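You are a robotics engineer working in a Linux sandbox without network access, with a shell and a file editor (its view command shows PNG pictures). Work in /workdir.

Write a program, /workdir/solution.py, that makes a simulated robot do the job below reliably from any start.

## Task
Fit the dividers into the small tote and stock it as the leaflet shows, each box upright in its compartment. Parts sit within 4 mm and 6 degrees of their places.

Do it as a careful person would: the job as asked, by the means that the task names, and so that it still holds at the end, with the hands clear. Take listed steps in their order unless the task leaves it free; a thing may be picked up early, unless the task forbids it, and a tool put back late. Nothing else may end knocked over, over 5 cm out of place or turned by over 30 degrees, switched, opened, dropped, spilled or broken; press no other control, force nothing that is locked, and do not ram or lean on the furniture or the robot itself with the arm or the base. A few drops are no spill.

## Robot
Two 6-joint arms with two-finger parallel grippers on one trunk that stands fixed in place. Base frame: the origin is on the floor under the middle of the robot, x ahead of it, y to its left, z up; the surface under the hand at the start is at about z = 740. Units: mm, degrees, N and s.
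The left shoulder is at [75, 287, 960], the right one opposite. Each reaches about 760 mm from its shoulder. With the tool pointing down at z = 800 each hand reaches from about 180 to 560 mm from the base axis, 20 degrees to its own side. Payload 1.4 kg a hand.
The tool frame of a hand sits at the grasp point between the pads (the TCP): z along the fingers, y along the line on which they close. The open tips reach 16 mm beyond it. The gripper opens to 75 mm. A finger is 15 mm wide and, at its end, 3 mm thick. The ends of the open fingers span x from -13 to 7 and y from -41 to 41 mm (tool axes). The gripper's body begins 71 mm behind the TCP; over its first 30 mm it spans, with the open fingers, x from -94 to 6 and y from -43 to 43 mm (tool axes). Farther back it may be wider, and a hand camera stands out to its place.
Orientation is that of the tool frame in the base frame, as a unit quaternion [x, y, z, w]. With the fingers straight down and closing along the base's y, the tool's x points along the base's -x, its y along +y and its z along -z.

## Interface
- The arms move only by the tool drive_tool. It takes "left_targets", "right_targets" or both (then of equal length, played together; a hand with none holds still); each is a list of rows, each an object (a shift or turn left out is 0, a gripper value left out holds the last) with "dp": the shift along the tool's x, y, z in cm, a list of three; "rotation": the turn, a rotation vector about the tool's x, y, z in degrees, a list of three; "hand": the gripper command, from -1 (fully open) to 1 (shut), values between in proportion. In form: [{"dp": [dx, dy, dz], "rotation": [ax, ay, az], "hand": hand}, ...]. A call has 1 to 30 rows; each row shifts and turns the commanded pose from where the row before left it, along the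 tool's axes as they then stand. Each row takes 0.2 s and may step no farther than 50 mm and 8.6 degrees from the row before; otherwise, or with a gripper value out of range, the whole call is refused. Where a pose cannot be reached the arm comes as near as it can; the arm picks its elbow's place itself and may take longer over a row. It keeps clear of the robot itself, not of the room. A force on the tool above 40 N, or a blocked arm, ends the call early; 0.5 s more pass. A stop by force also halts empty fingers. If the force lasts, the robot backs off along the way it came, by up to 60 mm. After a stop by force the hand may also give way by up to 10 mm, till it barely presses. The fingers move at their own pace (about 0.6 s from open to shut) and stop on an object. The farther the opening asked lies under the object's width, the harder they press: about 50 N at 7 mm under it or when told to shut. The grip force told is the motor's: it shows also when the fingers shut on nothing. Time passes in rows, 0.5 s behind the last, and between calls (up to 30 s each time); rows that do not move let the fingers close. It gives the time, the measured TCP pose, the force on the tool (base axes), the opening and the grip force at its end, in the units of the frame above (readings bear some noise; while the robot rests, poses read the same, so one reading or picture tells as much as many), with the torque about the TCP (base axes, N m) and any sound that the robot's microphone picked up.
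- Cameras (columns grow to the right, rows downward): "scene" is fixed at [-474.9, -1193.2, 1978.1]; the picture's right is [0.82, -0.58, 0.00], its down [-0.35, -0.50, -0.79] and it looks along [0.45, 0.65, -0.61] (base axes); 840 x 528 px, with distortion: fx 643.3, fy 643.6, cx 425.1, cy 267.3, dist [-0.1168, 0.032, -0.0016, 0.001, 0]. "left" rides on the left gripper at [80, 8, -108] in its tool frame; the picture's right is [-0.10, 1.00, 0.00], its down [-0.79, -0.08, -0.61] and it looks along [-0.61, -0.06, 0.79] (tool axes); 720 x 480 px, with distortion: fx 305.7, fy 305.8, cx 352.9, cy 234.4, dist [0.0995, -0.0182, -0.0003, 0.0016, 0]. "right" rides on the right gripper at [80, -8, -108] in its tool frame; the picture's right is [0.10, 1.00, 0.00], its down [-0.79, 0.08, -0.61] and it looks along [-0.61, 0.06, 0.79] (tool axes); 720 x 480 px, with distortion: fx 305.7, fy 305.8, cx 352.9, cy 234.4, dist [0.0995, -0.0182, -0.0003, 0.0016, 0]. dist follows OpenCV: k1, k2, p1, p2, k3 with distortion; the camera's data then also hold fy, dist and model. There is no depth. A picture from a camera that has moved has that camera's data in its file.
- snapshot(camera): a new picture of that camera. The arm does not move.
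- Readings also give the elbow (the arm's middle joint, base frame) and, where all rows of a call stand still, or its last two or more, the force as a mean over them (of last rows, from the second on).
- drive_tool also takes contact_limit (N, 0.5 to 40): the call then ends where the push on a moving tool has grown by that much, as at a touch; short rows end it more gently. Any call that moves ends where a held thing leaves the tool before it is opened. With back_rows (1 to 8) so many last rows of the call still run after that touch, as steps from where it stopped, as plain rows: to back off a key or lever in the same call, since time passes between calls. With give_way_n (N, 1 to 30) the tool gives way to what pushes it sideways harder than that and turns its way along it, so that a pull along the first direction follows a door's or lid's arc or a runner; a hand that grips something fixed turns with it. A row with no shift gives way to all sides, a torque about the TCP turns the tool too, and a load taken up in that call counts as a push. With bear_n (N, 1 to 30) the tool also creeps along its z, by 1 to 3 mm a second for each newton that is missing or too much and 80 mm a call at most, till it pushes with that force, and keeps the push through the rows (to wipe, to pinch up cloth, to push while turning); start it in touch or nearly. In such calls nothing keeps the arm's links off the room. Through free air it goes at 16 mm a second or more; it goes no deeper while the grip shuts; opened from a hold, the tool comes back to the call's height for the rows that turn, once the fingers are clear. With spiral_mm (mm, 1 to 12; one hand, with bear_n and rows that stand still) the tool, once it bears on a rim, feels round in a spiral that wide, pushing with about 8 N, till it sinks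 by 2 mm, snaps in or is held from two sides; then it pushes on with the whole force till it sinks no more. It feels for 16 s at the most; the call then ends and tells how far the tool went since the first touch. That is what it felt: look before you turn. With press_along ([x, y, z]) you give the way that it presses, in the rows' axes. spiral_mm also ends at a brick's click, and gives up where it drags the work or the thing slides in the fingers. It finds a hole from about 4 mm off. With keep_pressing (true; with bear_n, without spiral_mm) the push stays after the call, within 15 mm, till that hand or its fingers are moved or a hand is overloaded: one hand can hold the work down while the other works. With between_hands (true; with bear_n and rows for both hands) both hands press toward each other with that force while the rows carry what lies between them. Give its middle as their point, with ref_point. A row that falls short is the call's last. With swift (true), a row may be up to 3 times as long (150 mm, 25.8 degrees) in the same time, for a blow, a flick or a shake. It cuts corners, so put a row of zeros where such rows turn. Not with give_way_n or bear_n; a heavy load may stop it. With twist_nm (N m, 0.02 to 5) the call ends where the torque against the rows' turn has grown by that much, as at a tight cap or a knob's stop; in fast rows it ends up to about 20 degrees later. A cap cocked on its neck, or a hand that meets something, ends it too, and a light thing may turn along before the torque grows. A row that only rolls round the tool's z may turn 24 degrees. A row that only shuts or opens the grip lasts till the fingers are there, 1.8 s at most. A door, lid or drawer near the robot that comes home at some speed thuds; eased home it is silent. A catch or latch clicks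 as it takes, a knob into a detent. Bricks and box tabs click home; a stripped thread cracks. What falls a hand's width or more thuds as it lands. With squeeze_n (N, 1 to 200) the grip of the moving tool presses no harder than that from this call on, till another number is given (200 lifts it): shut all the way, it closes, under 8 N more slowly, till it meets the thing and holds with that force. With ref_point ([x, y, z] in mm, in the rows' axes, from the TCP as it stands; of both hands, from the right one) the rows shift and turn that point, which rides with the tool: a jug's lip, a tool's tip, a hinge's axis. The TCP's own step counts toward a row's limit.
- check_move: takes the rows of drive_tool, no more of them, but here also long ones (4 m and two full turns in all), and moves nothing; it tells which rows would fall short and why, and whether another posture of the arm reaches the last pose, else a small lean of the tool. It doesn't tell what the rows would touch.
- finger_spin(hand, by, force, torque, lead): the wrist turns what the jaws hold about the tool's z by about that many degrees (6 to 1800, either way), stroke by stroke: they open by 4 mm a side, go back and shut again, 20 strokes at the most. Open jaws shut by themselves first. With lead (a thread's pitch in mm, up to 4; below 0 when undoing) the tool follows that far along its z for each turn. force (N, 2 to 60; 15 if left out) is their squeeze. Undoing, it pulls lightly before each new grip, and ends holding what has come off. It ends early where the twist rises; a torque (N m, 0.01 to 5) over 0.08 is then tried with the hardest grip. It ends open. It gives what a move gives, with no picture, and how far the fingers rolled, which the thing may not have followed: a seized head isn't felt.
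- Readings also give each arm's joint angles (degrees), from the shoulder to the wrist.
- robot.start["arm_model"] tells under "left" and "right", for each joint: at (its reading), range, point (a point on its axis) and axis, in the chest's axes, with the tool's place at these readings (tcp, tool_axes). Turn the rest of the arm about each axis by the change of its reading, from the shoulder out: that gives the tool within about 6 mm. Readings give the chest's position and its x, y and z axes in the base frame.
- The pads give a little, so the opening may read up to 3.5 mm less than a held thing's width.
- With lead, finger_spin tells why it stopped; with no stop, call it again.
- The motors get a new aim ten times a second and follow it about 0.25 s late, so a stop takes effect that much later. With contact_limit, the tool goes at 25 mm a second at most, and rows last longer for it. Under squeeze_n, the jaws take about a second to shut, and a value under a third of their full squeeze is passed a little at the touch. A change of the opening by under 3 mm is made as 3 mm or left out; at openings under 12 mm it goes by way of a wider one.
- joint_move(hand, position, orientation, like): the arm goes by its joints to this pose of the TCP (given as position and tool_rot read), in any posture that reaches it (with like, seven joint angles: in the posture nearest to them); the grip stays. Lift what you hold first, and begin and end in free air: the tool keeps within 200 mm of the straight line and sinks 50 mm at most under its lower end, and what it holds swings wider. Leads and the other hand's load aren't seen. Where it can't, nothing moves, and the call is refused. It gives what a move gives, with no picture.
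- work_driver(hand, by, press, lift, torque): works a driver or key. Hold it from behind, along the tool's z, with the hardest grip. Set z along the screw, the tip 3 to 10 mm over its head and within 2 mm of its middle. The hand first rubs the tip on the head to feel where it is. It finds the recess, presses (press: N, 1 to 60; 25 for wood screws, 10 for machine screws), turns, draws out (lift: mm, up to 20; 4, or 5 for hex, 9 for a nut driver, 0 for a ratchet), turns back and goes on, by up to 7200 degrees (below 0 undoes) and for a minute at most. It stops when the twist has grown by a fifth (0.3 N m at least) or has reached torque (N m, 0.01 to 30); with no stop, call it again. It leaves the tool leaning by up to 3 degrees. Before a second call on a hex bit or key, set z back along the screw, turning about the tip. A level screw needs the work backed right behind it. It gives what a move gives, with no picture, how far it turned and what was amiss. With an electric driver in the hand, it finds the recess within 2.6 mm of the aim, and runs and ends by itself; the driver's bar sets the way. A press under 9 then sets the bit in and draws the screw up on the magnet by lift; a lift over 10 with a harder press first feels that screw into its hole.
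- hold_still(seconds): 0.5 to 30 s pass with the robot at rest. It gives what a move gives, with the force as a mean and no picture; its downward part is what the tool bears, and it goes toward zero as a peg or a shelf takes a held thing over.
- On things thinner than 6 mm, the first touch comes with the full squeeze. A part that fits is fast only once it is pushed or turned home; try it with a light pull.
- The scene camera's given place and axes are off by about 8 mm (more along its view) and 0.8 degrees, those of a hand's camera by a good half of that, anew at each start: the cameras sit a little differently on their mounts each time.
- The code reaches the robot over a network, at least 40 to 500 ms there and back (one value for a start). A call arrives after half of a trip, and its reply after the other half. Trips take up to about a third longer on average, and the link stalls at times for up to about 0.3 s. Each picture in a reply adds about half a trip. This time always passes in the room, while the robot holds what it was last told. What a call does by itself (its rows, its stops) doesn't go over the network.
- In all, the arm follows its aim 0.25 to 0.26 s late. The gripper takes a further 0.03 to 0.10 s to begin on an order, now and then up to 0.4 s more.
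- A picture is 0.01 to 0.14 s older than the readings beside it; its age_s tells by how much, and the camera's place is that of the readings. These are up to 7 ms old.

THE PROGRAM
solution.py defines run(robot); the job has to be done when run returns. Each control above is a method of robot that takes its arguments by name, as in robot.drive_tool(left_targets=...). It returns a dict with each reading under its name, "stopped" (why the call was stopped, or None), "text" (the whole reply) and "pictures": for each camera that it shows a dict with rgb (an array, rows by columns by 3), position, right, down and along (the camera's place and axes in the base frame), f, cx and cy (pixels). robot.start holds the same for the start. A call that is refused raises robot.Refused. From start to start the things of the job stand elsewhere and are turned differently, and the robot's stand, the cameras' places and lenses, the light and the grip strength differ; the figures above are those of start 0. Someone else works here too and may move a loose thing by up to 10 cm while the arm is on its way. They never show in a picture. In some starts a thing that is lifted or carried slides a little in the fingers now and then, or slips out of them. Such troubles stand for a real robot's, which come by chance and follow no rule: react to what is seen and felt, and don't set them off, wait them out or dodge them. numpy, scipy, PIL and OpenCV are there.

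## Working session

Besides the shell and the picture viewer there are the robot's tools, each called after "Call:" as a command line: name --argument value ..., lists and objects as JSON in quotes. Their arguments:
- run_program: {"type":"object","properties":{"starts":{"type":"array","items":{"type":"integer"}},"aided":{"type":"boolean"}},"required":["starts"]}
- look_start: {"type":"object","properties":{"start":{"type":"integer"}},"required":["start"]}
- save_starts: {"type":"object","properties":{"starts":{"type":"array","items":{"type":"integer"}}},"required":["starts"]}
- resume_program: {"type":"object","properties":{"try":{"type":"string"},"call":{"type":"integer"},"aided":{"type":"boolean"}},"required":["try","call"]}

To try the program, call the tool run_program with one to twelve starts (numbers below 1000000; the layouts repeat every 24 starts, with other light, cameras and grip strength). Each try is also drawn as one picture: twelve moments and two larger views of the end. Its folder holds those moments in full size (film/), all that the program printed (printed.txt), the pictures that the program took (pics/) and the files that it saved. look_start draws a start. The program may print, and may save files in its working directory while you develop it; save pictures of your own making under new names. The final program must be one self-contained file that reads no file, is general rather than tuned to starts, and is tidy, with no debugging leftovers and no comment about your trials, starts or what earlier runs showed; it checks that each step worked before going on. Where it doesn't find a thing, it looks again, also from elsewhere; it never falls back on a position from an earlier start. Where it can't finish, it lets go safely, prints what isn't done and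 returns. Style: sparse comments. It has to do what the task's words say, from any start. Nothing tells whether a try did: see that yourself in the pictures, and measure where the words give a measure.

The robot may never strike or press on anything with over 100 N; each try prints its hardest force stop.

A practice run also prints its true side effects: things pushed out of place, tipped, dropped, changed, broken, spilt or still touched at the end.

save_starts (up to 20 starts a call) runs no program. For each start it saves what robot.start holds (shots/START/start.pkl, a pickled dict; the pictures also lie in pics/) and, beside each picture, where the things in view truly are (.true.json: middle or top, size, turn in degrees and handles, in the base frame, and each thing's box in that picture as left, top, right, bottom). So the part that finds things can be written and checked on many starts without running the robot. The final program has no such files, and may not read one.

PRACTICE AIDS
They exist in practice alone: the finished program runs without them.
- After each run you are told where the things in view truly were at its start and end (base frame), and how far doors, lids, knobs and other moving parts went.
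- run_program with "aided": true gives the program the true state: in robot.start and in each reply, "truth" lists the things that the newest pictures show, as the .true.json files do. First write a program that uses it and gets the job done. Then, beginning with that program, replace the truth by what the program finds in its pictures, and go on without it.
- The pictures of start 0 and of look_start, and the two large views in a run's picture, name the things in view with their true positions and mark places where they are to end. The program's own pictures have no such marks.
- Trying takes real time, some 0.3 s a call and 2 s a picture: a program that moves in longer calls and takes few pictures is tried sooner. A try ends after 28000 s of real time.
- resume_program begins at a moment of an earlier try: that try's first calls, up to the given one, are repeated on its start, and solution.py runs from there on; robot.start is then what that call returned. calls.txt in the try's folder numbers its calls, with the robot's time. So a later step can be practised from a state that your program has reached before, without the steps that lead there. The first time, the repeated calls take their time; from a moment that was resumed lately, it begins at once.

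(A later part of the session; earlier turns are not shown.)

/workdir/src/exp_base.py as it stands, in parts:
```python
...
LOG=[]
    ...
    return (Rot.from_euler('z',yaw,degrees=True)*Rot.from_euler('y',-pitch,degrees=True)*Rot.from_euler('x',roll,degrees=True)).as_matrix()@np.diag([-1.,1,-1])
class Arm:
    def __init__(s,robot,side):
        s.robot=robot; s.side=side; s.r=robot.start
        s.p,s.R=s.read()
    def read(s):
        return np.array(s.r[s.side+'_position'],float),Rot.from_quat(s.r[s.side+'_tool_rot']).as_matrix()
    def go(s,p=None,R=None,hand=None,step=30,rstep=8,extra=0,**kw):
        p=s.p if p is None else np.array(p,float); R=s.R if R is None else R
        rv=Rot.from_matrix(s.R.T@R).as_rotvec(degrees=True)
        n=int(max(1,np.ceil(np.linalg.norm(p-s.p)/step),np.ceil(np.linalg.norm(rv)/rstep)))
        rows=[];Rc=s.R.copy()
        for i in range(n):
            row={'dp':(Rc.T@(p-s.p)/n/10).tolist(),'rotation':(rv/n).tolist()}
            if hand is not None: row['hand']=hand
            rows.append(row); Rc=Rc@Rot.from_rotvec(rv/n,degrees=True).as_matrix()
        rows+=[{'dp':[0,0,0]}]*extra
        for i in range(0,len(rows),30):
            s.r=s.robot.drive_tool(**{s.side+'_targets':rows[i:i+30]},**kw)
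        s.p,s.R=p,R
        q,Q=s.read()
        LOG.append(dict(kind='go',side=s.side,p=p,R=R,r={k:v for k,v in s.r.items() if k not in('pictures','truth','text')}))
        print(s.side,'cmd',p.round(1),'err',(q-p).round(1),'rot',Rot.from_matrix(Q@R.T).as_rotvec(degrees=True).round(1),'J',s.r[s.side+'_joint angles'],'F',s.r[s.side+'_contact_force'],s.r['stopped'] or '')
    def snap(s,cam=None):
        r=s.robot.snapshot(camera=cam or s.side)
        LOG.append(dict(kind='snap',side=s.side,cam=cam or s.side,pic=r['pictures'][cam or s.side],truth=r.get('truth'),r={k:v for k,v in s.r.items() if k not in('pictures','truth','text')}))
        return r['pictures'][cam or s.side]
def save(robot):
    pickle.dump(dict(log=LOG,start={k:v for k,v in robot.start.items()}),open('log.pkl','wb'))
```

View /workdir/tmp/a.png

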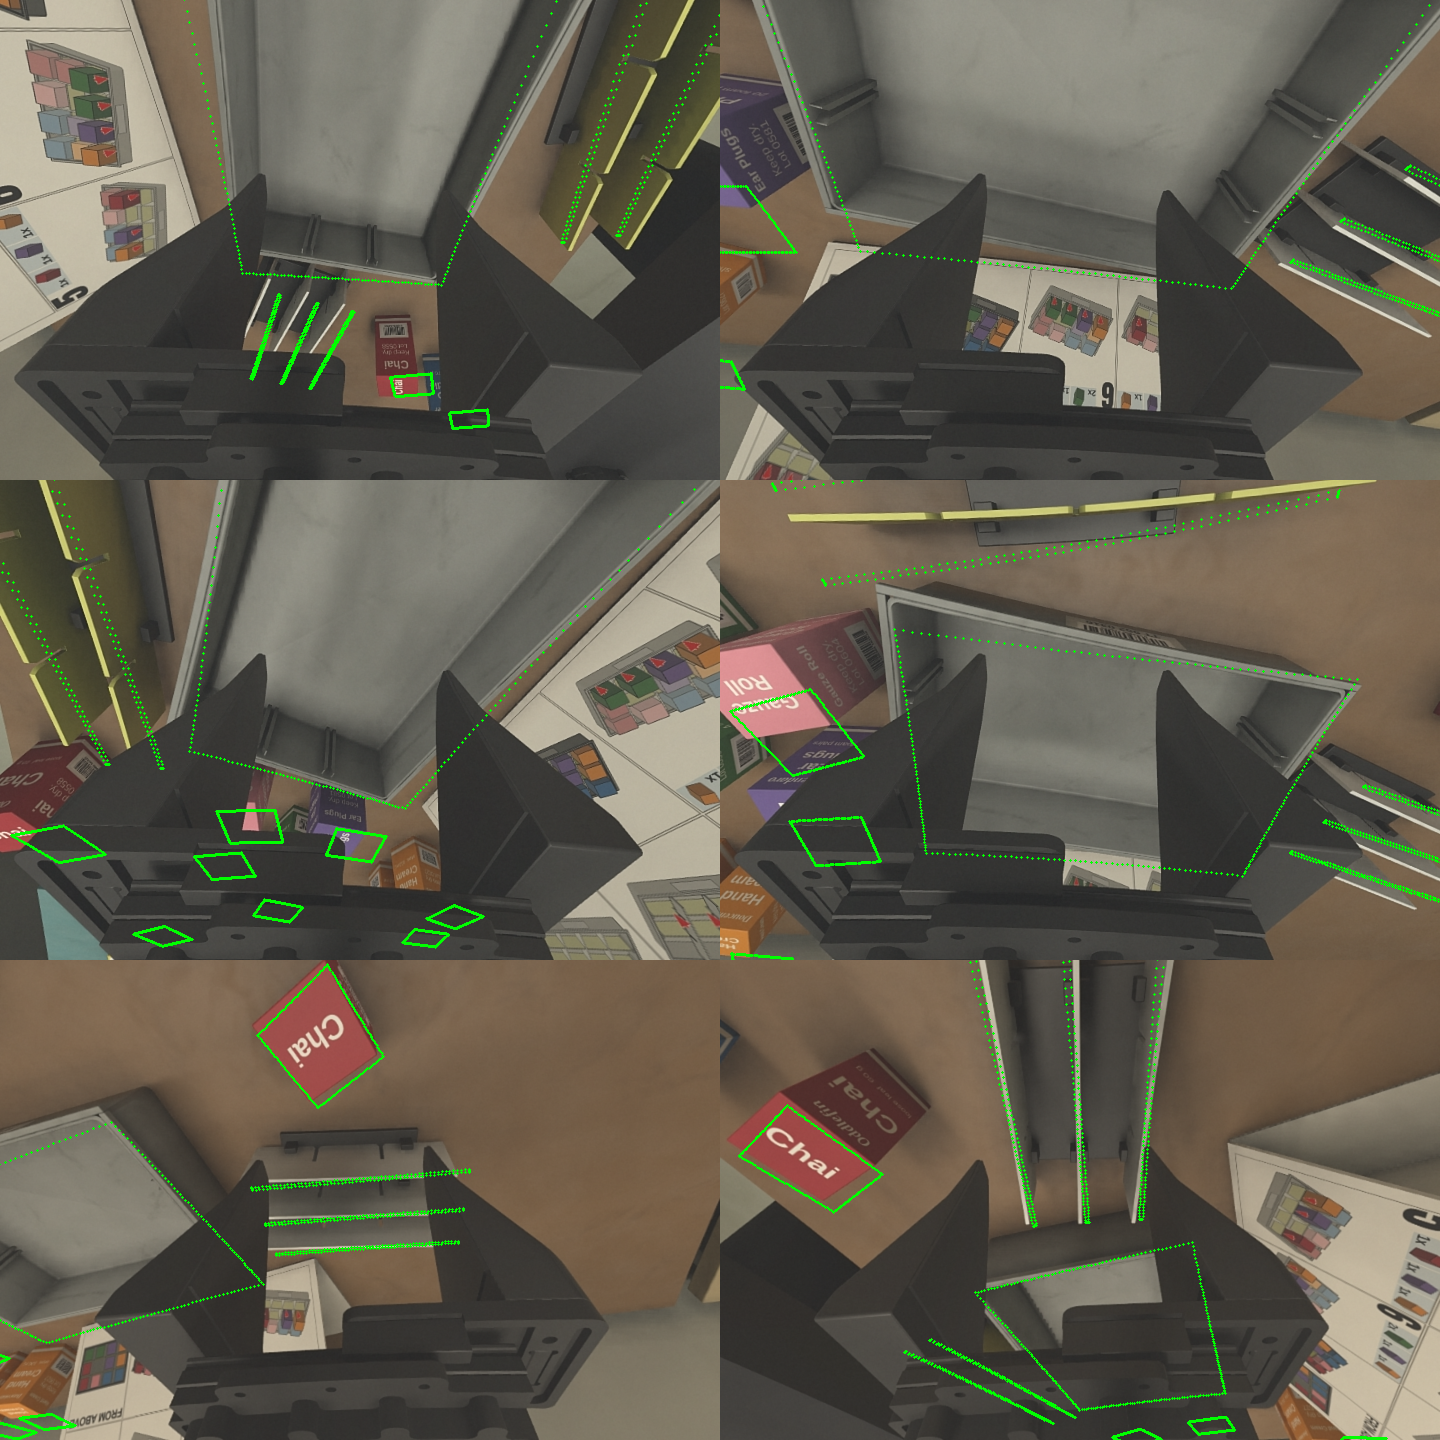

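```bash
cd /workdir; cat > src/kin.py <<'E'
import numpy as np
from scipy.spatial.transform import Rotation as Rot
LO=np.array([-148,-88,2,-88,2,-118.]); HI=np.array([173,118,175,88,178,118.])
TCP=np.array([44,0,166.3])
def rot(axis,deg): 
    return Rot.from_euler(axis,deg,degrees=True).as_matrix()
def down(yaw=0,pitch=0,roll=0):
    return rot('z',yaw)@rot('y',-pitch)@rot('x',roll)@np.diag([-1.,1,-1])
def fk(side,q):
    s=1 if side=='right' else -1
    R=rot('z',s*q[0]); p=np.array([60,-300*s,960.])+R@[20,0,0]
    R=R@rot('y',q[1]); p=p+R@[0,0,264]
    R=R@rot('y',q[2]); p=p+R@[-60,0,245]
    R=R@rot('y',q[3]); p=p+R@[0,0,74]
    R=R@rot('x',s*(q[4]-90))@rot('z',s*q[5])
    return p+R@TCP,R
def ik(side,p,R):
    s=1 if side=='right' else -1
    W=p-R@TCP-[60,-300*s,960]
    az=np.arctan2(W[1],W[0]); c,sn=np.cos(az),np.sin(az)
    M=np.array([[c,sn,0],[-sn,c,0],[0,0,1]])@R
    b=-np.arcsin(np.clip(M[1,2],-1,1)); th=np.arctan2(M[0,2],M[2,2])%(2*np.pi); g=np.arctan2(M[1,0],M[1,1])
    r=np.hypot(W[0],W[1])-20-74*np.sin(th); z=W[2]-74*np.cos(th)
    L1,L2,dl=264,np.hypot(60,245),np.arctan2(60,245)
    ce=(r*r+z*z-L1*L1-L2*L2)/(2*L1*L2)
    if abs(ce)>1: return None
    e=np.arccos(ce); q2=np.arctan2(r,z)-np.arctan2(L2*np.sin(e),L1+L2*np.cos(e)); q3=e+dl
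    q=np.degrees([s*az,q2,q3,th-q2-q3,s*b,s*g]); q[4]+=90
    return q
def margin(q):
    if q is None: return -99
    return min((q-LO).min(),(HI-q).min(),q[2]-20)
E
cat > tmp/reach.py <<'E'
import sys; sys.path.insert(0,'src')
from kin import *
import json,glob,pickle
d=pickle.load(open('runs/005_start7/log.pkl','rb'))
for l in d['log'][::6]:
    r=l['r'];side=l['side']; q=np.delete(r[side+'_joint angles'],2); p,R=fk(side,q)
    print((p-r[side+'_position']).round(1),(ik(side,np.array(r[side+'_position']),Rot.from_quat(r[side+'_tool_rot']).as_matrix())-q).round(1))
def load(s):
    th={}
    for f in glob.glob(f'shots/{s}/pics/*.true.json'):
        for t in json.load(open(f))['things']: th[(t['name'],tuple(t['centre']))]=t
    return list(th.values())
def ok(side,p,R,zs=(0,40,80)): return min(margin(ik(side,p+[0,0,z],R)) for z in zs)>4
for s in range(24):
    th=load(s); T=[t for t in th if t['name']=='small tote'][0]; ty=T['yaw']%180-90; c=np.array(T['centre']); Rt=rot('z',ty)
    out=f"{s} tote {c[:2]} {ty}: "
    for k,xo in enumerate((33,-33)):
        best=[]
        for L in [t for t in th if t['name']=='long divider']:
          ly=L['yaw']%180-90; b=None
          for side in('right','left'):
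            for h in (90,-90):
                for pit in range(-60,61,10):
                    for off in (0,-37,37,-100,100):
                        p1=np.array([*L['centre'][:2],795])+rot('z',ly)@[0,off,0]
                        p2=np.array([*c[:2],793])+Rt@[xo,off,0]
                        if ok(side,p1,down(ly+h,pit)) and ok(side,p2,down(ty+h,pit)):
                            cost=abs(pit)+abs(off)*.3
                            if b is None or cost<b[0]: b=(cost,side[0],h,pit,off)
          best.append(b[1:] if b else None)
        out+=f' L{k}{best}'
    print(out)
E
python3 tmp/reach.py
```

```text
[-0.1  0.1  0. ] [-0.  -0.1  0.2 -0.2 -0.  -0. ]
[-0.1 -0.2 -0.3] [ 0.   0.  -0.1  0.1 -0.   0. ]
[ 0.3 -0.5  0. ] [ 0.1 -0.   0.1 -0.1 -0.  -0. ]
[0.2 0.2 0.2] [-0.  -0.2  0.4 -0.3 -0.   0. ]
[-0.1  0.3  0.2] [-0.  -0.1  0.1 -0.1  0.   0. ]
[-0.2  0.2  0.2] [ 0.   0.1 -0.   0.   0.1  0.1]
[0.4 0.1 0.4] [ 0.   0.   0.1 -0.1  0.   0.1]
[ 0.1 -0.6 -0.1] [-0.1  0.  -0.1  0.2  0.   0.1]
[0.  0.1 0.3] [ 0.  -0.1  0.2 -0.1  0.1  0. ]
0 tote [454. -41.] 0.0:  L0[('r', 90, 10, 0), ('r', 90, 10, 0)] L1[('r', 90, 0, 0), ('r', 90, 0, 0)]
1 tote [533.  65.] 3.0:  L0[('l', -90, 40, 0), ('l', -90, 40, 0)] L1[('l', -90, 10, 0), ('l', -90, 10, 0)]
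2 tote [528.  96.] -5.0:  L0[('l', 90, -20, 0), ('l', 90, -20, 0)] L1[('l', 90, 0, 0), ('l', 90, 0, 0)]
3 tote [467. -51.] 13.0:  L0[('r', -90, 0, -37), ('r', -90, -10, 0)] L1[('r', 90, 0, 0), ('r', 90, 0, 0)]
4 tote [488.  36.] 9.0:  L0[('l', -90, 20, 0), ('l', -90, 20, 0)] L1[('l', -90, 10, 0), ('l', -90, 10, 0)]
5 tote [455.  41.] 4.0:  L0[('l', -90, 10, 0), ('l', -90, 10, 0)] L1[('l', -90, 0, 0), ('l', -90, 0, 0)]
6 tote [504. -72.] -2.0:  L0[('r', -90, -10, -37), ('r', -90, -20, 0)] L1[('r', 90, 0, 0), ('r', 90, 0, 0)]
7 tote [ 447. -132.] -2.0:  L0[('r', 90, 0, 0), ('r', 90, 0, 0)] L1[('r', 90, 0, 0), ('r', 90, 0, 0)]
8 tote [575.  45.] 12.0:  L0[('l', 90, -10, 100), ('l', 90, -10, 100)] L1[('l', -90, 30, 0), ('l', -90, 30, 0)]
9 tote [ 496. -121.] 1.0:  L0[('r', 90, 10, 0), ('r', 90, 10, 0)] L1[('r', 90, 0, 0), ('r', 90, 0, 0)]
10 tote [462.  46.] -5.0:  L0[('l', -90, 10, 0), ('l', -90, 10, 0)] L1[('l', -90, 0, 0), ('l', -90, 0, 0)]
11 tote [515. -88.] 9.0:  L0[('r', 90, 40, 0), ('r', 90, 40, 0)] L1[('r', 90, 0, 0), ('r', 90, 0, 0)]
12 tote [535. -99.] 8.0:  L0[('l', -90, 60, 0), ('l', -90, 60, 0)] L1[('r', 90, 0, 0), ('r', 90, 0, 0)]
13 tote [550. -47.] 0.0:  L0[('r', 90, 60, 0), ('r', 90, 60, 0)] L1[('r', 90, 20, 0), ('r', 90, 20, 0)]
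14 tote [495. -90.] 5.0:  L0[('r', 90, 20, 0), ('r', 90, 20, 0)] L1[('r', 90, 0, 0), ('r', 90, 0, 0)]
15 tote [438. -13.] 0.0:  L0[('r', 90, 10, 0), ('r', 90, 10, 0)] L1[('r', 90, 0, 0), ('r', 90, 0, 0)]
16 tote [451.  91.] 0.0:  L0[('l', -90, 0, 0), ('l', -90, 0, 0)] L1[('l', -90, 0, 0), ('l', -90, 0, 0)]
17 tote [492.  22.] -3.0:  L0[('l', -90, 30, 0), ('l', -90, 30, 0)] L1[('l', -90, 10, 0), ('l', -90, 10, 0)]
18 tote [501.  -1.] -2.0:  L0[('r', 90, 40, 0), ('r', 90, 40, 0)] L1[('r', 90, 10, 0), ('r', 90, 10, 0)]
19 tote [508.  55.] 3.0:  L0[('l', 90, -10, 0), ('l', 90, -10, 0)] L1[('l', -90, 10, 0), ('l', -90, 10, 0)]
20 tote [464. 103.] 2.0:  L0[('l', -90, 0, 0), ('l', -90, 0, 0)] L1[('l', -90, 0, 0), ('l', -90, 0, 0)]
21 tote [455.  30.] 0.0:  L0[('l', -90, 10, 0), ('l', -90, 10, 0)] L1[('l', -90, 0, 0), ('l', -90, 0, 0)]
22 tote [441. -12.] 0.0:  L0[('r', 90, 10, 0), ('r', 90, 10, 0)] L1[('r', 90, 0, 0), ('r', 90, 0, 0)]
23 tote [399.  20.] 5.0:  L0[('l', -90, 0, 0), ('l', -90, 0, 0)] L1[('r', 90, 0, 0), ('r', 90, 0, 0)]
```

```bash
cd /workdir; cat src/kin.py src/exp_base.py | grep -v '^def down(yaw=0,pitch=0,roll=0):$\|^    return (Rot.from_euler(.z.,yaw' > /dev/null
python3 - <<'E'
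k=open('/workdir/src/kin.py').read(); b=open('/workdir/src/exp_base.py').read()
b=b[:b.index('def down')]+b[b.index('class Arm'):]
b=b.replace('''    def snap(s,cam=None):''','''    def goj(s,p,R,hand=None):
        q0=ik(s.side,s.p,s.R); q1=ik(s.side,np.array(p,float),R)
        n=1
        while True:
            W=[fk(s.side,q0+(q1-q0)*t) for t in np.linspace(0,1,n+1)]
            if all(np.linalg.norm(a[0]-b[0])<35 and Rot.from_matrix(a[1].T@b[1]).magnitude()<np.radians(8) for a,b in zip(W,W[1:])): break
            n+=1
        rows=[{'dp':(a[1].T@(b[0]-a[0])/10).tolist(),'rotation':Rot.from_matrix(a[1].T@b[1]).as_rotvec(degrees=True).tolist()} for a,b in zip(W,W[1:])]
        if hand is not None: rows[0]['hand']=hand
        rows+=[{'dp':[0,0,0]}]
        for i in range(0,len(rows),30):
            s.r=s.robot.drive_tool(**{s.side+'_targets':rows[i:i+30]})
        s.p,s.R=W[-1]
        q,Q=s.read()
        LOG.append(dict(kind='go',side=s.side,p=s.p,R=s.R,r={k:v for k,v in s.r.items() if k not in('pictures','truth','text')}))
        print(s.side,'cmd',s.p.round(1),'err',(q-s.p).round(1),'dq',(ik(s.side,q,Q)-q1).round(1),'J',q1.round(),s.r['stopped'] or '')
    def snap(s,cam=None):''')
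open('/workdir/src/exp2.py','w').write(k+b)
E
cat src/exp2.py > solution.py; cat >> solution.py <<'E'
def run(robot):
    A={'right':Arm(robot,'right'),'left':Arm(robot,'left')}
    T=np.array([t for t in robot.start['truth'] if t['name']=='small tote'][0]['centre'])
    rng=np.random.default_rng(1)
    park=lambda s:(np.array([200,560*(1 if s=='left' else -1),1000.]),down(60*(1 if s=='left' else -1)))
    t0=time.time()
    try:
        for s in A: A[s].goj(*park(s))
        A['left'].snap('scene')
        for s in A:
            a=A[s]; n=0; sg=1 if s=='left' else -1
            while n<26:
                p=np.array([rng.uniform(220,T[0]),T[1]+sg*rng.uniform(-120,300),rng.uniform(900,1060)])
                R=down(rng.uniform(-130,130),rng.uniform(-30,35),rng.uniform(-25,25))
                q=ik(s,p,R)
                if margin(q)<6: continue
                cam=p+R@[80,0,-108]; v=T-cam; v/=np.linalg.norm(v)
                if v@R@np.array([-.8,0,.6])<.88: continue
                q0=ik(s,a.p,a.R)
                W=[fk(s,q0+(q-q0)*t)[0] for t in np.linspace(0,1,10)]
                if min(w[2] for w in W)<895 or max(w[0] for w in W)>T[0]+20 or min(w[0] for w in W)<190: continue
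                a.goj(p,R); a.snap(); n+=1
                if n%5==0:
                    for k in (1,-1):
                        p2,R2=fk(s,q+k*np.array([2,-2,-2,-3,3,3]))
                        a.goj(p2,R2); a.goj(p,R); a.snap()
            a.goj(*park(s))
    finally:
        print('real',time.time()-t0)
        save(robot)
E
```

```text
(no output)
```

Call:
run_program --starts '[7,5,12]' --aided true

```text
start 7: the program ran to its end; ended at 197 s after 169 calls; force stops 0; side effects: none; picture: runs/006_start7/film.png
truly, at the start (base frame, mm): small tote middle [447.0, -132.0, 775.0], turned -92.0 degrees; long divider middle [238.0, -187.0, 776.0], turned -77.0 degrees; long divider middle [281.0, -177.0, 776.0], turned -77.0 degrees; short divider middle [468.0, 174.0, 776.0], turned -107.0 degrees; short divider middle [510.0, 161.0, 776.0], turned -107.0 degrees; short divider middle [552.0, 148.0, 776.0], turned -107.0 degrees; candle bulb box middle [339.0, -633.0, 788.0], turned 45.0 degrees; candle bulb box middle [260.0, 277.0, 788.0], turned -162.0 degrees; gauze box middle [405.0, -340.0, 787.0], turned -69.0 degrees; loose tea box middle [242.0, -429.0, 786.0], turned 35.0 degrees; hand cream box middle [697.0, -537.0, 784.0], turned 7.0 degrees; ear plug box middle [473.0, -535.0, 783.0], turned -95.0 degrees; loose tea box middle [355.0, 197.0, 786.0], turned -76.0 degrees; hand cream box middle [698.0, -456.0, 784.0], turned -103.0 degrees; ear plug box middle [514.0, -349.0, 783.0], turned 96.0 degrees; small battery box middle [392.0, -443.0, 782.0], turned 117.0 degrees
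truly, at the end (base frame, mm): small tote middle [447.0, -132.0, 775.0], turned -92.0 degrees; long divider middle [238.0, -187.0, 776.0], turned -77.0 degrees; long divider middle [281.0, -177.0, 776.0], turned -77.0 degrees; short divider middle [468.0, 174.0, 776.0], turned -107.0 degrees; short divider middle [510.0, 161.0, 776.0], turned -107.0 degrees; short divider middle [552.0, 148.0, 776.0], turned -107.0 degrees; candle bulb box middle [339.0, -633.0, 788.0], turned 45.0 degrees; candle bulb box middle [260.0, 277.0, 788.0], turned -162.0 degrees; gauze box middle [405.0, -340.0, 787.0], turned -69.0 degrees; loose tea box middle [242.0, -429.0, 786.0], turned 35.0 degrees; hand cream box middle [697.0, -537.0, 784.0], turned 7.0 degrees; ear plug box middle [473.0, -535.0, 783.0], turned -95.0 degrees; loose tea box middle [355.0, 197.0, 786.0], turned -76.0 degrees; hand cream box middle [698.0, -456.0, 784.0], turned -103.0 degrees; ear plug box middle [514.0, -349.0, 783.0], turned 96.0 degrees; small battery box middle [392.0, -443.0, 782.0], turned 117.0 degrees
318.1  73.9 964.7] err [-2.3  3.5 -5.5] dq [-0.2  0.6  0.5  0.5 -0.6 -0.2] J [ 59.  23.  89.  71. 119. -36.] 
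left cmd [380.7 157.1 979.8] err [-0.9  0.5 -5.8] dq [ 0.2  0.5  0.7 -0.5  0.4  0.5] J [ 30.  17.  85.  78.  88. -90.] 
left cmd [294.1 -90.1 906.4] err [-2.   5.2  3.5] dq [-0.2 -1.3  1.4  0.  -0.2 -0.5] J [56. 36. 74. 55. 91. 38.] 
left cmd [238.8 148.6 988.1] err [ 4.3 -6.4 -0.4] dq [-0.4  1.2 -0.8 -1.  -0.7 -0.5] J [ 56. -18. 120.  60. 103. -35.] 
left cmd [ 277.8 -210.6  904.4] err [4.3 5.9 4.2] dq [-0.5 -0.9  0.5  0.5  0.3 -1. ] J [ 66.  49.  54.  53. 101.  66.] 
left cmd [ 298.1 -112.4  948.6] err [-3.4  1.7 -9.1] dq [ 0.4  0.5  1.1 -0.3  0.4 -0.5] J [55. 47. 46. 81. 91. 73.] 
left cmd [ 302.  -134.   974.6] err [ 0.5  2.6 -6.5] dq [-0.4  1.2 -0.9  1.1 -0.5 -0.6] J [57. 45. 44. 78. 94. 76.] 
left cmd [ 298.1 -112.4  948.6] err [-1.7 -3.2  8.1] dq [ 0.5 -0.6 -0.8  0.2  0.3  0.4] J [55. 47. 46. 81. 91. 73.] 
left cmd [292.4 -90.5 926.8] err [ 2.3 -3.3  8.6] dq [ 0.2 -0.6 -1.   0.   0.4  0.3] J [53. 49. 48. 84. 88. 70.] 
left cmd [ 298.1 -112.4  948.6] err [ 2.1  2.  -3.2] dq [-0.3  1.6 -2.1  1.7 -0.  -0.5] J [55. 47. 46. 81. 91. 73.] 
left cmd [233.3 108.8 958.3] err [ 1.6 -1.7  0.1] dq [ 0.3  0.9 -0.8  0.3  0.5  0.3] J [ 42.  -8. 117.  56.  77. -16.] 
left cmd [236.6  65.1 913.4] err [-0.   0.2  4.9] dq [-0.2 -0.6 -0.6  0.8 -0.3  0.5] J [ 62.  -0. 121.  42. 100. -26.] 
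left cmd [287.  -54.4 995.2] err [0.2 1.6 3.1] dq [ 0.  -0.3 -0.3  0.3  0.3 -0.8] J [54. 34. 56. 81. 91. 42.] 
left cmd [ 311.    89.4 1029.6] err [ 1.7 -4.8 -0.8] dq [ 0.6  1.1 -1.1  0.   0.5  0.8] J [ 42.  13.  78.  81.  83. -48.] 
left cmd [236.6  51.1 917.8] err [1.2 0.1 5.3] dq [-0.3 -0.8 -0.3  0.3 -0.3 -0.3] J [ 63.  32.  83.  80. 109.  12.] 
left cmd [243.1  27.1 930.2] err [-3.3  5.2 -5.9] dq [-0.   0.9  0.7  0.6 -0.3  0. ] J [ 65.  30.  81.  77. 112.  15.] 
left cmd [236.6  51.1 917.8] err [ 0.8 -4.3  5.5] dq [ 0.3 -0.9 -0.5 -0.2  0.2  0.2] J [ 63.  32.  83.  80. 109.  12.] 
left cmd [228.8  74.3 909. ] err [-0.2 -3.8  3. ] dq [ 0.5 -0.7 -0.3 -0.3  0.3  0.5] J [ 61.  34.  85.  83. 106.   9.] 
left cmd [236.6  51.1 917.8] err [-2.3  6.4 -5.5] dq [-0.2  0.7  1.1  0.3 -0.3 -0.5] J [ 63.  32.  83.  80. 109.  12.] 
left cmd [267.6 135.5 925.4] err [-0.2 -0.3 -0.1] dq [ 0.4  0.4 -0.5  0.5  0.6  0.3] J [ 29.  -8. 125.  44.  76.   3.] 
left cmd [ 200.  560. 1000.] err [ 0.5 -1.2 -0.7] dq [ 0.1 -0.7  1.  -0.8 -0.2 -0.1] J [-61.  15.  83.  82.  90.  -1.] 
real 84.76275753974915

start 5: the program ran to its end; ended at 205 s after 169 calls; force stops 0; side effects: none; picture: runs/006_start5/film.png
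truly, at the start (base frame, mm): small tote middle [455.0, 41.0, 775.0], turned 94.0 degrees; long divider middle [245.0, -16.0, 776.0], turned -80.0 degrees; long divider middle [288.0, -8.0, 776.0], turned -80.0 degrees; short divider middle [467.0, 337.0, 776.0], turned -68.0 degrees; short divider middle [507.0, 353.0, 776.0], turned -68.0 degrees; short divider middle [548.0, 370.0, 776.0], turned -68.0 degrees; candle bulb box middle [311.0, -328.0, 788.0], turned 28.0 degrees; candle bulb box middle [264.0, 224.0, 788.0], turned 147.0 degrees; gauze box middle [605.0, -380.0, 787.0], turned 44.0 degrees; loose tea box middle [244.0, -437.0, 786.0], turned 143.0 degrees; hand cream box middle [513.0, -208.0, 784.0], turned -117.0 degrees; ear plug box middle [426.0, -484.0, 783.0], turned 20.0 degrees; loose tea box middle [291.0, 365.0, 786.0], turned -119.0 degrees; hand cream box middle [419.0, -197.0, 784.0], turned 39.0 degrees; ear plug box middle [419.0, -336.0, 783.0], turned 94.0 degrees; small battery box middle [635.0, -260.0, 782.0], turned -65.0 degrees
truly, at the end (base frame, mm): small tote middle [455.0, 41.0, 775.0], turned 94.0 degrees; long divider middle [245.0, -16.0, 776.0], turned -80.0 degrees; long divider middle [288.0, -8.0, 776.0], turned -80.0 degrees; short divider middle [467.0, 337.0, 776.0], turned -68.0 degrees; short divider middle [507.0, 353.0, 776.0], turned -68.0 degrees; short divider middle [548.0, 370.0, 776.0], turned -68.0 degrees; candle bulb box middle [311.0, -328.0, 788.0], turned 28.0 degrees; candle bulb box middle [264.0, 224.0, 788.0], turned 147.0 degrees; gauze box middle [605.0, -380.0, 787.0], turned 44.0 degrees; loose tea box middle [244.0, -437.0, 786.0], turned 143.0 degrees; hand cream box middle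 [513.0, -208.0, 784.0], turned -117.0 degrees; ear plug box middle [426.0, -484.0, 783.0], turned 20.0 degrees; loose tea box middle [291.0, 365.0, 786.0], turned -119.0 degrees; hand cream box middle [419.0, -197.0, 784.0], turned 39.0 degrees; ear plug box middle [419.0, -336.0, 783.0], turned 94.0 degrees; small battery box middle [635.0, -260.0, 782.0], turned -65.0 degrees
296.7  82.9 906.4] err [-3.4  4.6 -5.5] dq [-0.5  0.8  0.3  0.7 -0.5 -0.5] J [ 38.   8. 112.  45.  86.  20.] 
left cmd [239.5 321.6 988.1] err [ 2.8 -0.1  1.9] dq [ 0.2  0.4 -0.4 -0.4  0.2  0.1] J [  1. -41. 131.  68.  84. -86.] 
left cmd [279.9 -37.6 904.4] err [-2.3  4.2  0.5] dq [-0.3 -0.7  0.6  0.4 -0.5 -0.5] J [ 54.  13. 109.  32.  96.  55.] 
left cmd [248.6 237.6 952.1] err [ 0.7 -3.7 -0.8] dq [ 0.2  0.3 -0.4 -0.3 -0.6  0.2] J [ 41.  -3. 120.  70. 115. -10.] 
left cmd [413.7 127.3 927.9] err [-1.4 -1.6  3.5] dq [ 0.4 -0.9  0.6 -0.4  0.4  0.5] J [ 28.  33.  73.  71.  87. -36.] 
left cmd [412.4 297.5 907.7] err [ 0.9 -3.9 -3.4] dq [ 0.4  1.2 -1.   0.6 -0.3  0.3] J [ 16.  24.  99.  56. 115. -41.] 
left cmd [433.5 284.1 930.7] err [-4.1  1.7 -8.3] dq [-0.2  1.1  0.2  0.6 -0.5 -0.2] J [ 18.  22.  97.  53. 118. -38.] 
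left cmd [412.4 297.5 907.7] err [ 2.6 -2.2  5. ] dq [ 0.3 -0.4 -0.7  0.2  0.3  0.5] J [ 16.  24.  99.  56. 115. -41.] 
left cmd [389.1 309.6 887.9] err [ 4.4 -2.7  5.8] dq [ 0.4 -0.8 -0.4 -0.3  0.3  0.3] J [ 14.  26. 101.  59. 112. -44.] 
left cmd [412.4 297.5 907.7] err [-4.   0.7 -4.8] dq [-0.2  0.4  0.5  0.3 -0.9 -0.5] J [ 16.  24.  99.  56. 115. -41.] 
left cmd [300.8  60.6 948.6] err [-0.   3.8 -7. ] dq [-0.4  0.9  0.5 -0.   0.2 -0.6] J [38. 14. 96. 64. 89. 56.] 
left cmd [233.8 281.8 958.3] err [ 2.3 -0.6  0.3] dq [ 0.5  0.6 -0.5 -0.1  0.4  0.4] J [ -1. -19. 125.  72.  70. -60.] 
left cmd [267.3 111.6 940.5] err [-3.4  2.8  1.8] dq [-0.  -1.1  0.7  0.3 -0.6 -0.3] J [ 55.  10. 105.  65. 106. -22.] 
left cmd [237.2 238.1 913.4] err [-1.6 -0.1  1.2] dq [ 0.5  0.4 -0.6  1.   0.2  0.3] J [ 30. -33. 144.  49.  90. -57.] 
left cmd [289.3 118.6 995.2] err [-0.5  2.5  0.4] dq [-0.2 -0.9  0.9 -0.5  0.2 -0.5] J [34.  5. 95. 71. 88. 23.] 
left cmd [ 302.9  104.5 1014. ] err [-3.5  2.2 -6.7] dq [-0.1  0.9  0.4  0.8 -0.4 -0.3] J [36.  3. 93. 68. 91. 26.] 
left cmd [289.3 118.6 995.2] err [ 1.7 -2.1  5.6] dq [ 0.1 -0.8 -0.4 -0.4 -0.1 -0.1] J [34.  5. 95. 71. 88. 23.] 
left cmd [274.4 132.2 980.1] err [ 1.8 -1.5  4.5] dq [ 0.2 -0.4 -0.7  0.1  0.2  0.1] J [32.  7. 97. 74. 85. 20.] 
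left cmd [289.3 118.6 995.2] err [-0.9  3.3 -3.6] dq [-0.7  0.7  0.2  0.6 -0.5 -0.4] J [34.  5. 95. 71. 88. 23.] 
left cmd [246.5 138.4 972.3] err [ 2.7 -1.2  0.7] dq [-0.3  0.5 -0.7  0.1 -0.3 -0.3] J [ 38.   5. 102.  77.  94.  38.] 
left cmd [ 200.  560. 1000.] err [-0.2 -1.4 -0.5] dq [ 0.2 -0.5  0.7 -0.4  0.3  0.2] J [-61.  15.  83.  82.  90.  -1.] 
real 90.25273656845093

start 12: the program ran to its end; ended at 238 s after 169 calls; force stops 0; side effects: none; picture: runs/006_start12/film.png
truly, at the start (base frame, mm): small tote middle [535.0, -99.0, 775.0], turned -82.0 degrees; long divider middle [283.0, -121.0, 776.0], turned -89.0 degrees; long divider middle [327.0, -120.0, 776.0], turned -89.0 degrees; short divider middle [552.0, 197.0, 776.0], turned -101.0 degrees; short divider middle [595.0, 188.0, 776.0], turned -101.0 degrees; short divider middle [638.0, 179.0, 776.0], turned -101.0 degrees; candle bulb box middle [391.0, -461.0, 788.0], turned 127.0 degrees; candle bulb box middle [348.0, 110.0, 788.0], turned -130.0 degrees; gauze box middle [596.0, -469.0, 787.0], turned -102.0 degrees; loose tea box middle [336.0, -563.0, 786.0], turned 27.0 degrees; hand cream box middle [575.0, -327.0, 784.0], turned 87.0 degrees; ear plug box middle [691.0, -391.0, 783.0], turned -179.0 degrees; loose tea box middle [449.0, 148.0, 786.0], turned -164.0 degrees; hand cream box middle [425.0, -323.0, 784.0], turned -102.0 degrees; ear plug box middle [299.0, -473.0, 783.0], turned -156.0 degrees; small battery box middle [553.0, -559.0, 782.0], turned 100.0 degrees
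truly, at the end (base frame, mm): small tote middle [535.0, -99.0, 775.0], turned -82.0 degrees; long divider middle [283.0, -121.0, 776.0], turned -89.0 degrees; long divider middle [327.0, -120.0, 776.0], turned -89.0 degrees; short divider middle [552.0, 197.0, 776.0], turned -101.0 degrees; short divider middle [595.0, 188.0, 776.0], turned -101.0 degrees; short divider middle [638.0, 179.0, 776.0], turned -101.0 degrees; candle bulb box middle [391.0, -461.0, 788.0], turned 127.0 degrees; candle bulb box middle [348.0, 110.0, 788.0], turned -130.0 degrees; gauze box middle [596.0, -469.0, 787.0], turned -102.0 degrees; loose tea box middle [336.0, -563.0, 786.0], turned 27.0 degrees; hand cream box middle [575.0, -327.0, 784.0], turned 87.0 degrees; ear plug box middle [691.0, -391.0, 783.0], turned -179.0 degrees; loose tea box middle [449.0, 148.0, 786.0], turned -164.0 degrees; hand cream box middle [425.0, -323.0, 784.0], turned -102.0 degrees; ear plug box middle [299.0, -473.0, 783.0], turned -156.0 degrees; small battery box middle [553.0, -559.0, 782.0], turned 100.0 degrees
3.] 
left cmd [ 400.4  136.1 1008.3] err [-2.   2.1 -9.8] dq [-0.2  0.7  1.  -0.  -0.6 -0.4] J [ 41.  19.  83.  71. 114. -60.] 
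left cmd [ 242.8  102.8 1052.9] err [ 5.4 -0.3  0.1] dq [-0.7  0.8 -0.7 -0.1  0.1 -0.6] J [ 50.  -4.  91.  77.  90. -17.] 
left cmd [379.2 158.2 982.4] err [-1.1  1.3  5.9] dq [ 0.  -1.  -0.1  0.3  0.5  0.3] J [ 16.   8.  97.  57.  66. -27.] 
left cmd [356.1 106.9 964.7] err [-3.   0.7  0.2] dq [-0.  -0.6  0.5  0.  -0.7  0.7] J [ 51.  20.  92.  66. 119. -45.] 
left cmd [330.9 -23.2 942.3] err [-1.6  1.2 -2.8] dq [ 0.2  0.5 -0.4  0.9  0.3 -0.4] J [45. 19. 94. 41. 78.  7.] 
left cmd [322.8 -57.1 906.4] err [0.  1.3 3.1] dq [-0.2 -0.7  0.5 -0.2 -0.3 -0.4] J [50. 33. 78. 54. 89. 33.] 
left cmd [330.6 -81.5 933.4] err [ -3.1   4.2 -12. ] dq [-0.1  1.3  0.3  0.8 -0.2 -0.1] J [52. 31. 76. 51. 92. 36.] 
left cmd [322.8 -57.1 906.4] err [ 2.  -5.7  7.6] dq [ 0.4 -0.8 -0.2 -0.9  0.4  0.6] J [50. 33. 78. 54. 89. 33.] 
left cmd [312.6 -32.5 883.6] err [ 2.4 -4.8  6.9] dq [ 0.2 -0.7 -0.4 -0.5  0.2  0.5] J [48. 35. 80. 57. 86. 30.] 
left cmd [322.8 -57.1 906.4] err [ -4.6   5.3 -11.8] dq [-0.1  1.1  0.8  0.5 -0.4 -0.4] J [50. 33. 78. 54. 89. 33.] 
left cmd [246.1 181.6 988.1] err [ 0.  -3.1  1.4] dq [ 0.3  0.3 -0.5 -0.  -0.2  0.6] J [ 48. -24. 124.  61. 101. -42.] 
left cmd [ 300.2 -177.6  904.4] err [1.2 4.5 3.8] dq [-0.3 -0.7  0.3  0.6  0.1 -0.5] J [ 62.  43.  65.  47. 100.  62.] 
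left cmd [ 283.6  190.  1029.1] err [ 2.5 -1.2  1.4] dq [ 0.1  0.5 -0.5 -0.2  0.1  0.3] J [ 21. -21. 113.  60.  76. -22.] 
left cmd [258.3  97.6 952.1] err [-2.8  0.   0.3] dq [ 0.2 -1.1  1.  -0.7 -0.6 -0.2] J [ 57.  23.  89.  81. 112.   7.] 
left cmd [328.3 -79.4 948.6] err [-3.   1.5  2.6] dq [ 0.4 -1.2  1.4 -0.5  0.5 -0.5] J [50. 44. 51. 79. 90. 68.] 
left cmd [ 334.6 -100.6  973.9] err [ 0.1  3.4 -5.4] dq [-0.3  0.6  0.1  0.6 -0.2 -0.5] J [52. 42. 49. 76. 93. 71.] 
left cmd [328.3 -79.4 948.6] err [ 1.1 -3.1  8.8] dq [ 0.1 -0.7 -0.7 -0.1  0.   0.4] J [50. 44. 51. 79. 90. 68.] 
left cmd [320.3 -58.1 927.5] err [ 2.1 -1.4  5. ] dq [ 0.  -0.7 -0.1 -0.3  0.3  0.3] J [48. 46. 53. 82. 87. 65.] 
left cmd [328.3 -79.4 948.6] err [ -1.3   5.  -10.3] dq [-0.3  1.   0.6  0.5 -0.2 -0.5] J [50. 44. 51. 79. 90. 68.] 
left cmd [238.5 141.8 958.3] err [-0.5 -1.1  1.1] dq [ 0.5  0.4 -0.6  0.5  0.4  0.7] J [ 35. -11. 119.  58.  76. -22.] 
left cmd [ 200.  560. 1000.] err [-3.   0.1  0.6] dq [-0.5 -0.4  0.3 -0.  -0.3 -1.2] J [-61.  15.  83.  82.  90.  -1.] 
real 94.78902530670166
```

```bash
cd /workdir; ls runs; tail -n1 runs/00[6-9]*/printed.txt
```

```text
002_start1
004_start7
005_start7
006_start12
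006_start5
006_start7
==> runs/006_start12/printed.txt <==
real 94.78902530670166

==> runs/006_start5/printed.txt <==
real 90.25273656845093

==> runs/006_start7/printed.txt <==
real 84.76275753974915
```

```bash
cd /workdir; cat > tmp/an.py <<'E'
import sys; sys.path.insert(0,'/workdir/src')
from kin import *
import cv2,pickle,time
np.set_printoptions(precision=2,suppress=True,linewidth=200)
def T4(R,p):
    T=np.eye(4);T[:3,:3]=R;T[:3,3]=p;return T
def camT(p):
    R=np.array([p['right'],p['down'],p['along']]).T
    return T4(Rot.from_matrix(R).as_matrix(),p['position'])
def app(T,P): return P@T[:3,:3].T+T[:3,3]
def inv(T): return T4(T[:3,:3].T,-T[:3,:3].T@T[:3,3])
def ex(v): return T4(Rot.from_rotvec(v[3:]).as_matrix(),v[:3])
def lg(T): return np.r_[T[:3,3],Rot.from_matrix(T[:3,:3]).as_rotvec()]
def pix(p,q):
    z=np.maximum(q[...,2],1e-3); x=q[...,0]/z;y=q[...,1]/z; r=np.minimum(x*x+y*y,2.4); k1,k2,p1,p2,_=p['dist']
    f=1+k1*r+k2*r*r
    return np.stack([p['f']*(x*f+2*p1*x*y+p2*(r+2*x*x))+p['cx'],p['fy']*(y*f+p1*(r+2*y*y)+2*p2*x*y)+p['cy']],-1)
def thingT(t): return T4(rot('z',t['yaw']),t['centre'])
def model(th,step=5):
    P=[];D=[];I=[];O=[]
    for i,t in enumerate(th):
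        h=np.array(t['size'])/2;T=thingT(t)
        C=np.array([[-1,-1,1],[1,-1,1],[1,1,1],[-1,1,1],[-1,-1,1]])*h
        for k in range(4):
            L=np.linalg.norm(C[k+1]-C[k]); n=max(1,int(L/step)); s=(np.arange(n)+.5)/n
            d=(C[k+1]-C[k])/L
            P.append(app(T,C[k]+s[:,None]*(C[k+1]-C[k])));D.append(np.tile(T[:3,:3]@d,(n,1)));I+= [i]*n
    return np.vstack(P),np.vstack(D),np.array(I)
def hidden(th,c,P,I):
    H=np.zeros(len(P),bool)
    for i,t in enumerate(th):
        Ti=inv(thingT(t));o=app(Ti,c);d=app(Ti,P)-o;h=np.array(t['size'])/2
        a=(-h-o)/d;b=(h-o)/d;lo=np.minimum(a,b).max(1);hi=np.maximum(a,b).min(1)
        H|=(lo<hi)&(lo<.99)&(hi>0)&(I!=i)
    return H
def handmask(pics):
    S=np.array([cv2.GaussianBlur(p['rgb'],(0,0),1).max(2) for p in pics]); m=(np.percentile(S,85,axis=0)<95).astype(np.uint8)
    m=cv2.morphologyEx(m,cv2.MORPH_CLOSE,np.ones((15,15),np.uint8)); m=cv2.morphologyEx(m,cv2.MORPH_OPEN,np.ones((3,3),np.uint8))
    return cv2.dilate(m,np.ones((11,11),np.uint8))
def usable(p,mask,q):
    uv=pix(p,q);h,w=mask.shape
    ok=(q[...,2]>20)&(uv[...,0]>3)&(uv[...,0]<w-4)&(uv[...,1]>3)&(uv[...,1]<h-4)
    u=np.where(ok[...,None],uv,0).astype(int)
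    return uv,ok&(mask[u[...,1],u[...,0]]==0)
def search(img,uv,n,r):
    o=np.arange(-r-1,r+1.01,.5);t=np.stack([-n[:,1],n[:,0]],1);pr=0
    for k in(-1,0,1):
        xy=(uv[:,None]+o[None,:,None]*n[:,None]+k*t[:,None]).astype(np.float32)
        pr=pr+cv2.remap(img,xy[...,0],xy[...,1],cv2.INTER_CUBIC,borderMode=cv2.BORDER_REPLICATE)/3
    g=np.linalg.norm(pr[:,2:]-pr[:,:-2],axis=2);o=o[1:-1]
    a,b,c=g[:,:-2],g[:,1:-1],g[:,2:]
    pk=(b>a)&(b>=c)&(b>7)
    off=o[1:-1]+.25*(a-c)/np.minimum(a-2*b+c,-1e-6)
    return np.where(pk,off,1e3),np.where(pk,b,0),pr
def fit(p,img,mask,T,th,M,rs=(12,6,3,2),prior=(15,.1)):
    P,D,I=M;T0=T
    vis=~hidden(th,T[:3,3],P,I)
    for r in rs:
        q=app(inv(T),P);uv,ok=usable(p,mask,q);ok&=vis&(q[:,2]<650)
        if ok.sum()<20: return T,0,0,None
        q=q[ok];uv=uv[ok];t=pix(p,q+D[ok]@T[:3,:3]*.1)-uv;t/=np.linalg.norm(t,axis=1)[:,None];n=np.stack([t[:,1],-t[:,0]],1)
        off,g,pr=search(img,uv,n,r)
        J=np.stack([((pix(p,app(inv(ex(e)),q))-uv)*n).sum(1)/e.sum() for e in np.diag([.01]*3+[1e-4]*3)],1)
        v=np.zeros(6)
        for s in (r/2,r/3,r/4,r/4):
            res=off-(J@v)[:,None];k=np.argmax(np.sqrt(g)/(1+(res/s)**2),1);e=res[np.arange(len(k)),k]
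            w=1/(1+(e/s)**2)**2*(abs(e)<100)
            H=J.T@(J*w[:,None])/s**2+np.diag([prior[0]**-2]*3+[prior[1]**-2]*3)*10
            v=v+np.linalg.solve(H,J.T@(w*e)/s**2)
        T=T@ex(v)
    return T,(abs(e)<1).sum(),len(e),np.linalg.inv(H)
def glob_fit(p,mask,T,th,M,rng,N=4000,sc=1):
    img=p['rgb'].astype(np.float32);P,D,I=M
    e=cv2.Canny(cv2.GaussianBlur(p['rgb'],(0,0),1),25,50);b=cv2.GaussianBlur(img,(0,0),1.2)
    gx=cv2.Sobel(b,-1,1,0);gy=cv2.Sobel(b,-1,0,1);an=.5*np.arctan2(2*(gx*gy).sum(2),(gx*gx-gy*gy).sum(2))%np.pi
    DT=np.array([np.minimum(cv2.distanceTransform(((e==0)|(abs((an-k*np.pi/8+np.pi/2)%np.pi-np.pi/2)>.3)).astype(np.uint8),cv2.DIST_L2,3),14) for k in range(8)])
    q=app(inv(T),P);uv,ok=usable(p,mask,q);ok&=~hidden(th,T[:3,3],P,I)&(q[:,2]<650)
    idx=np.flatnonzero(ok);idx=idx[::max(1,len(idx)//150)];q=q[idx];t=pix(p,q+D[idx]@T[:3,:3])-uv[idx]
    if len(idx)<10: return T,0,0,None
    kb=np.round((np.arctan2(t[:,0],-t[:,1])%np.pi)/(np.pi/8)).astype(int)%8
    mu=np.zeros((1,6));sg=np.array([8,8,8,.06,.06,.06])*sc;c=np.array([0,0,100.])
    for it in range(4):
        V=mu[rng.integers(len(mu),size=N)]+rng.normal(size=(N,6))*sg
        Rm=Rot.from_rotvec(V[:,3:]).as_matrix();tt=V[:,:3]+c-Rm@c
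        Q=np.einsum('nji,npj->npi',Rm,q[None]-tt[:,None]);uv,ok=usable(p,mask,Q);u=np.where(ok[...,None],uv,0).astype(int)
        s=np.where(ok,DT[kb[None],u[...,1],u[...,0]],8).mean(1);o=np.argsort(s)[:40];mu=V[o];sg=sg*.45
    best=None
    for k in o[:40:8]:
        r=fit(p,img,mask,T@T4(Rm[k],tt[k]),th,M,(6,3,2))
        if best is None or r[1]>best[1]: best=r
    return best
if __name__=='__main__':
  for run in sys.argv[1:]:
    d=pickle.load(open(f'runs/{run}/log.pkl','rb'));th=d['start']['truth'];M=model(th);out=[];rng=np.random.default_rng(0)
    for side in('right','left'):
        S=[l for l in d['log'] if l['kind']=='snap' and l['cam']==side];mask=handmask([l['pic'] for l in S])
        for l in S:
            p=l['pic'];T0=camT(p);T,n,N,C=glob_fit(p,mask,T0,th,M,rng)
            r=l['r'];Tt=T4(Rot.from_quat(r[side+'_tool_rot']).as_matrix(),r[side+'_position'])
            out.append(dict(side=side,T=T,T0=T0,Tt=Tt,n=n,N=N,C=C,q=np.delete(r[side+'_joint angles'],2)))
    pickle.dump(out,open(f'tmp/fit_{run}.pkl','wb'))
E
time (python3 tmp/an.py 006_start7 006_start12 & python3 tmp/an.py 006_start5; wait)
cat > tmp/an2.py <<'E'
from an import *
out=pickle.load(open('tmp/fit_006_start7.pkl','rb'))
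for o in out[:36]:
    E=inv(o['Tt'])@o['T']@inv(o['T0'])@o['Tt'];v=lg(E)
    print(o['side'][0],o['n'],o['N'],v[:3].round(1),np.degrees(v[3:]).round(1),o['q'].round())
E
python3 tmp/an2.py
```

```text
r 604 621 [-15.5   0.3   2.9] [ 2.6 -1.  -5.5] [ 10. -22. 126.  66.  83. -47.]
r 360 366 [-9.6 -0.5  5.3] [-1.5 -1.7 -5.8] [ 32.  -2. 116.  63.  80.  81.]
r 379 392 [-17.3  -0.8   0.2] [ 2.6 -0.5 -5.4] [  2. -12. 124.  50.  92. -68.]
r 232 270 [-16.6  -0.8  -4.5] [ 3.6  0.4 -3.7] [ 37.  18. 104.  59. 120. -70.]
r 312 329 [-17.9   1.2   1.8] [ 2.1 -1.8 -4.4] [ 40.   2. 121.  63. 111. -17.]
r 313 329 [-18.5   2.7   1.3] [ 2.1 -1.9 -4.7] [ 41.   1. 121.  64. 111. -16.]
r 325 346 [-17.4   1.6   2.3] [ 2.1 -1.6 -4.5] [ 40.   2. 122.  64. 110. -18.]
r 456 465 [-10.9   3.8   7.4] [ 0.9 -2.1 -6.5] [ 35.   1. 120.  51.  70.  27.]
r 327 353 [-16.2   4.3   4.8] [ 1.  -2.3 -4.7] [ 39.  16. 106.  73.  98.  14.]
r 311 384 [-10.8  -3.2   2.3] [ 3.2  0.9 -6.9] [  1.  26.  92.  80.  67. -87.]
r 272 277 [-14.8  -0.6   0.2] [ 2.5 -0.2 -4.2] [  2.   8. 111.  56. 119. -70.]
r 605 615 [-12.9   0.3   5.7] [ 0.8 -2.8 -5.5] [  9.   2. 102.  78.  86.  10.]
r 630 640 [-12.6   1.6   5. ] [ 0.6 -2.9 -5.7] [ 10.   1. 101.  78.  86.  10.]
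r 594 603 [-12.5   0.3   5.9] [ 0.7 -2.6 -5.5] [  9.   2. 103.  78.  86.   9.]
r 495 514 [-12.    4.4   4.8] [ 0.4 -2.3 -5.5] [37.  6. 98. 74. 88. 31.]
r 568 585 [-15.6   4.2   1.5] [ 1.1 -2.2 -4.3] [ 38.  -3. 115.  69. 113.   8.]
r 540 559 [-15.6   3.3   6.5] [ 2.1 -2.2 -5.8] [ 24.   4. 105.  78.  83. -10.]
r 467 472 [-11.2  -0.9   7.7] [ 0.3 -2.2 -6.8] [ 10.   5. 107.  76.  60.  30.]
r 398 408 [-16.    4.6   3.6] [ 1.1 -2.6 -4.2] [ 35.  11. 102.  81. 108.   6.]
r 435 446 [-16.1   6.    3. ] [ 1.2 -2.7 -4.4] [ 36.  12. 101.  82. 109.   7.]
r 385 397 [-16.    4.7   3.8] [ 1.2 -2.5 -4.3] [ 35.  13. 102.  82. 108.   6.]
r 570 586 [-13.1   3.9   3. ] [ 0.4 -2.4 -4.5] [ 42.   1. 118.  64. 109.  30.]
r 273 281 [-15.2  -0.6   2.6] [ 2.9 -0.3 -4.9] [ -7. -13. 131.  58. 102. -74.]
r 445 456 [-12.1   3.1   7.3] [ 0.8 -2.4 -6. ] [ 37.   3. 112.  61.  71.  30.]
r 277 285 [-19.1   4.5   2.6] [ 2.  -1.7 -4.4] [ 57.   5. 113.  67. 111.  -7.]
r 670 680 [-10.1   3.3   3.2] [-0.5 -2.5 -5.4] [ 27. -10. 112.  72.  96.  42.]
r 667 679 [-10.1   3.5   2.8] [-0.6 -2.5 -5.3] [ 27. -11. 111.  72.  96.  43.]
r 659 672 [-10.7   2.3   3.9] [-0.5 -2.4 -5.1] [ 27. -10. 112.  72.  96.  43.]
r 372 383 [-14.6   0.2   2.7] [ 1.9 -2.  -4.9] [  3.  -9. 123.  64. 105. -33.]
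r 559 569 [-8.9  2.3  1.9] [-1.2 -1.6 -5.6] [ 40.  -1. 103.  57.  91.  73.]
r 496 518 [-13.2   1.4   3.2] [ 0.9 -1.9 -6.5] [  3. -20. 138.  41.  65.  -0.]
r 483 490 [-16.1  -1.4   1.8] [ 2.3  0.7 -6.2] [ -14.  -14.  127.   56.   70. -100.]
r 470 505 [-13.8   1.9   3.3] [ 1.  -2.3 -5.6] [ 18. -14. 121.  63.  84.   6.]
r 485 513 [-13.4   2.8   3.2] [ 0.9 -2.4 -5.8] [ 18. -14. 121.  63.  84.   7.]
r 465 483 [-13.4   1.4   3.8] [ 1.  -2.3 -5.6] [ 18. -14. 122.  64.  84.   6.]
r 500 501 [-7.5 -1.9  3.6] [-1.9 -0.5 -5.8] [ 43. -12. 120.  58.  83. 109.]
real	0m56.699s
user	1m23.469s
sys	0m2.225s
```

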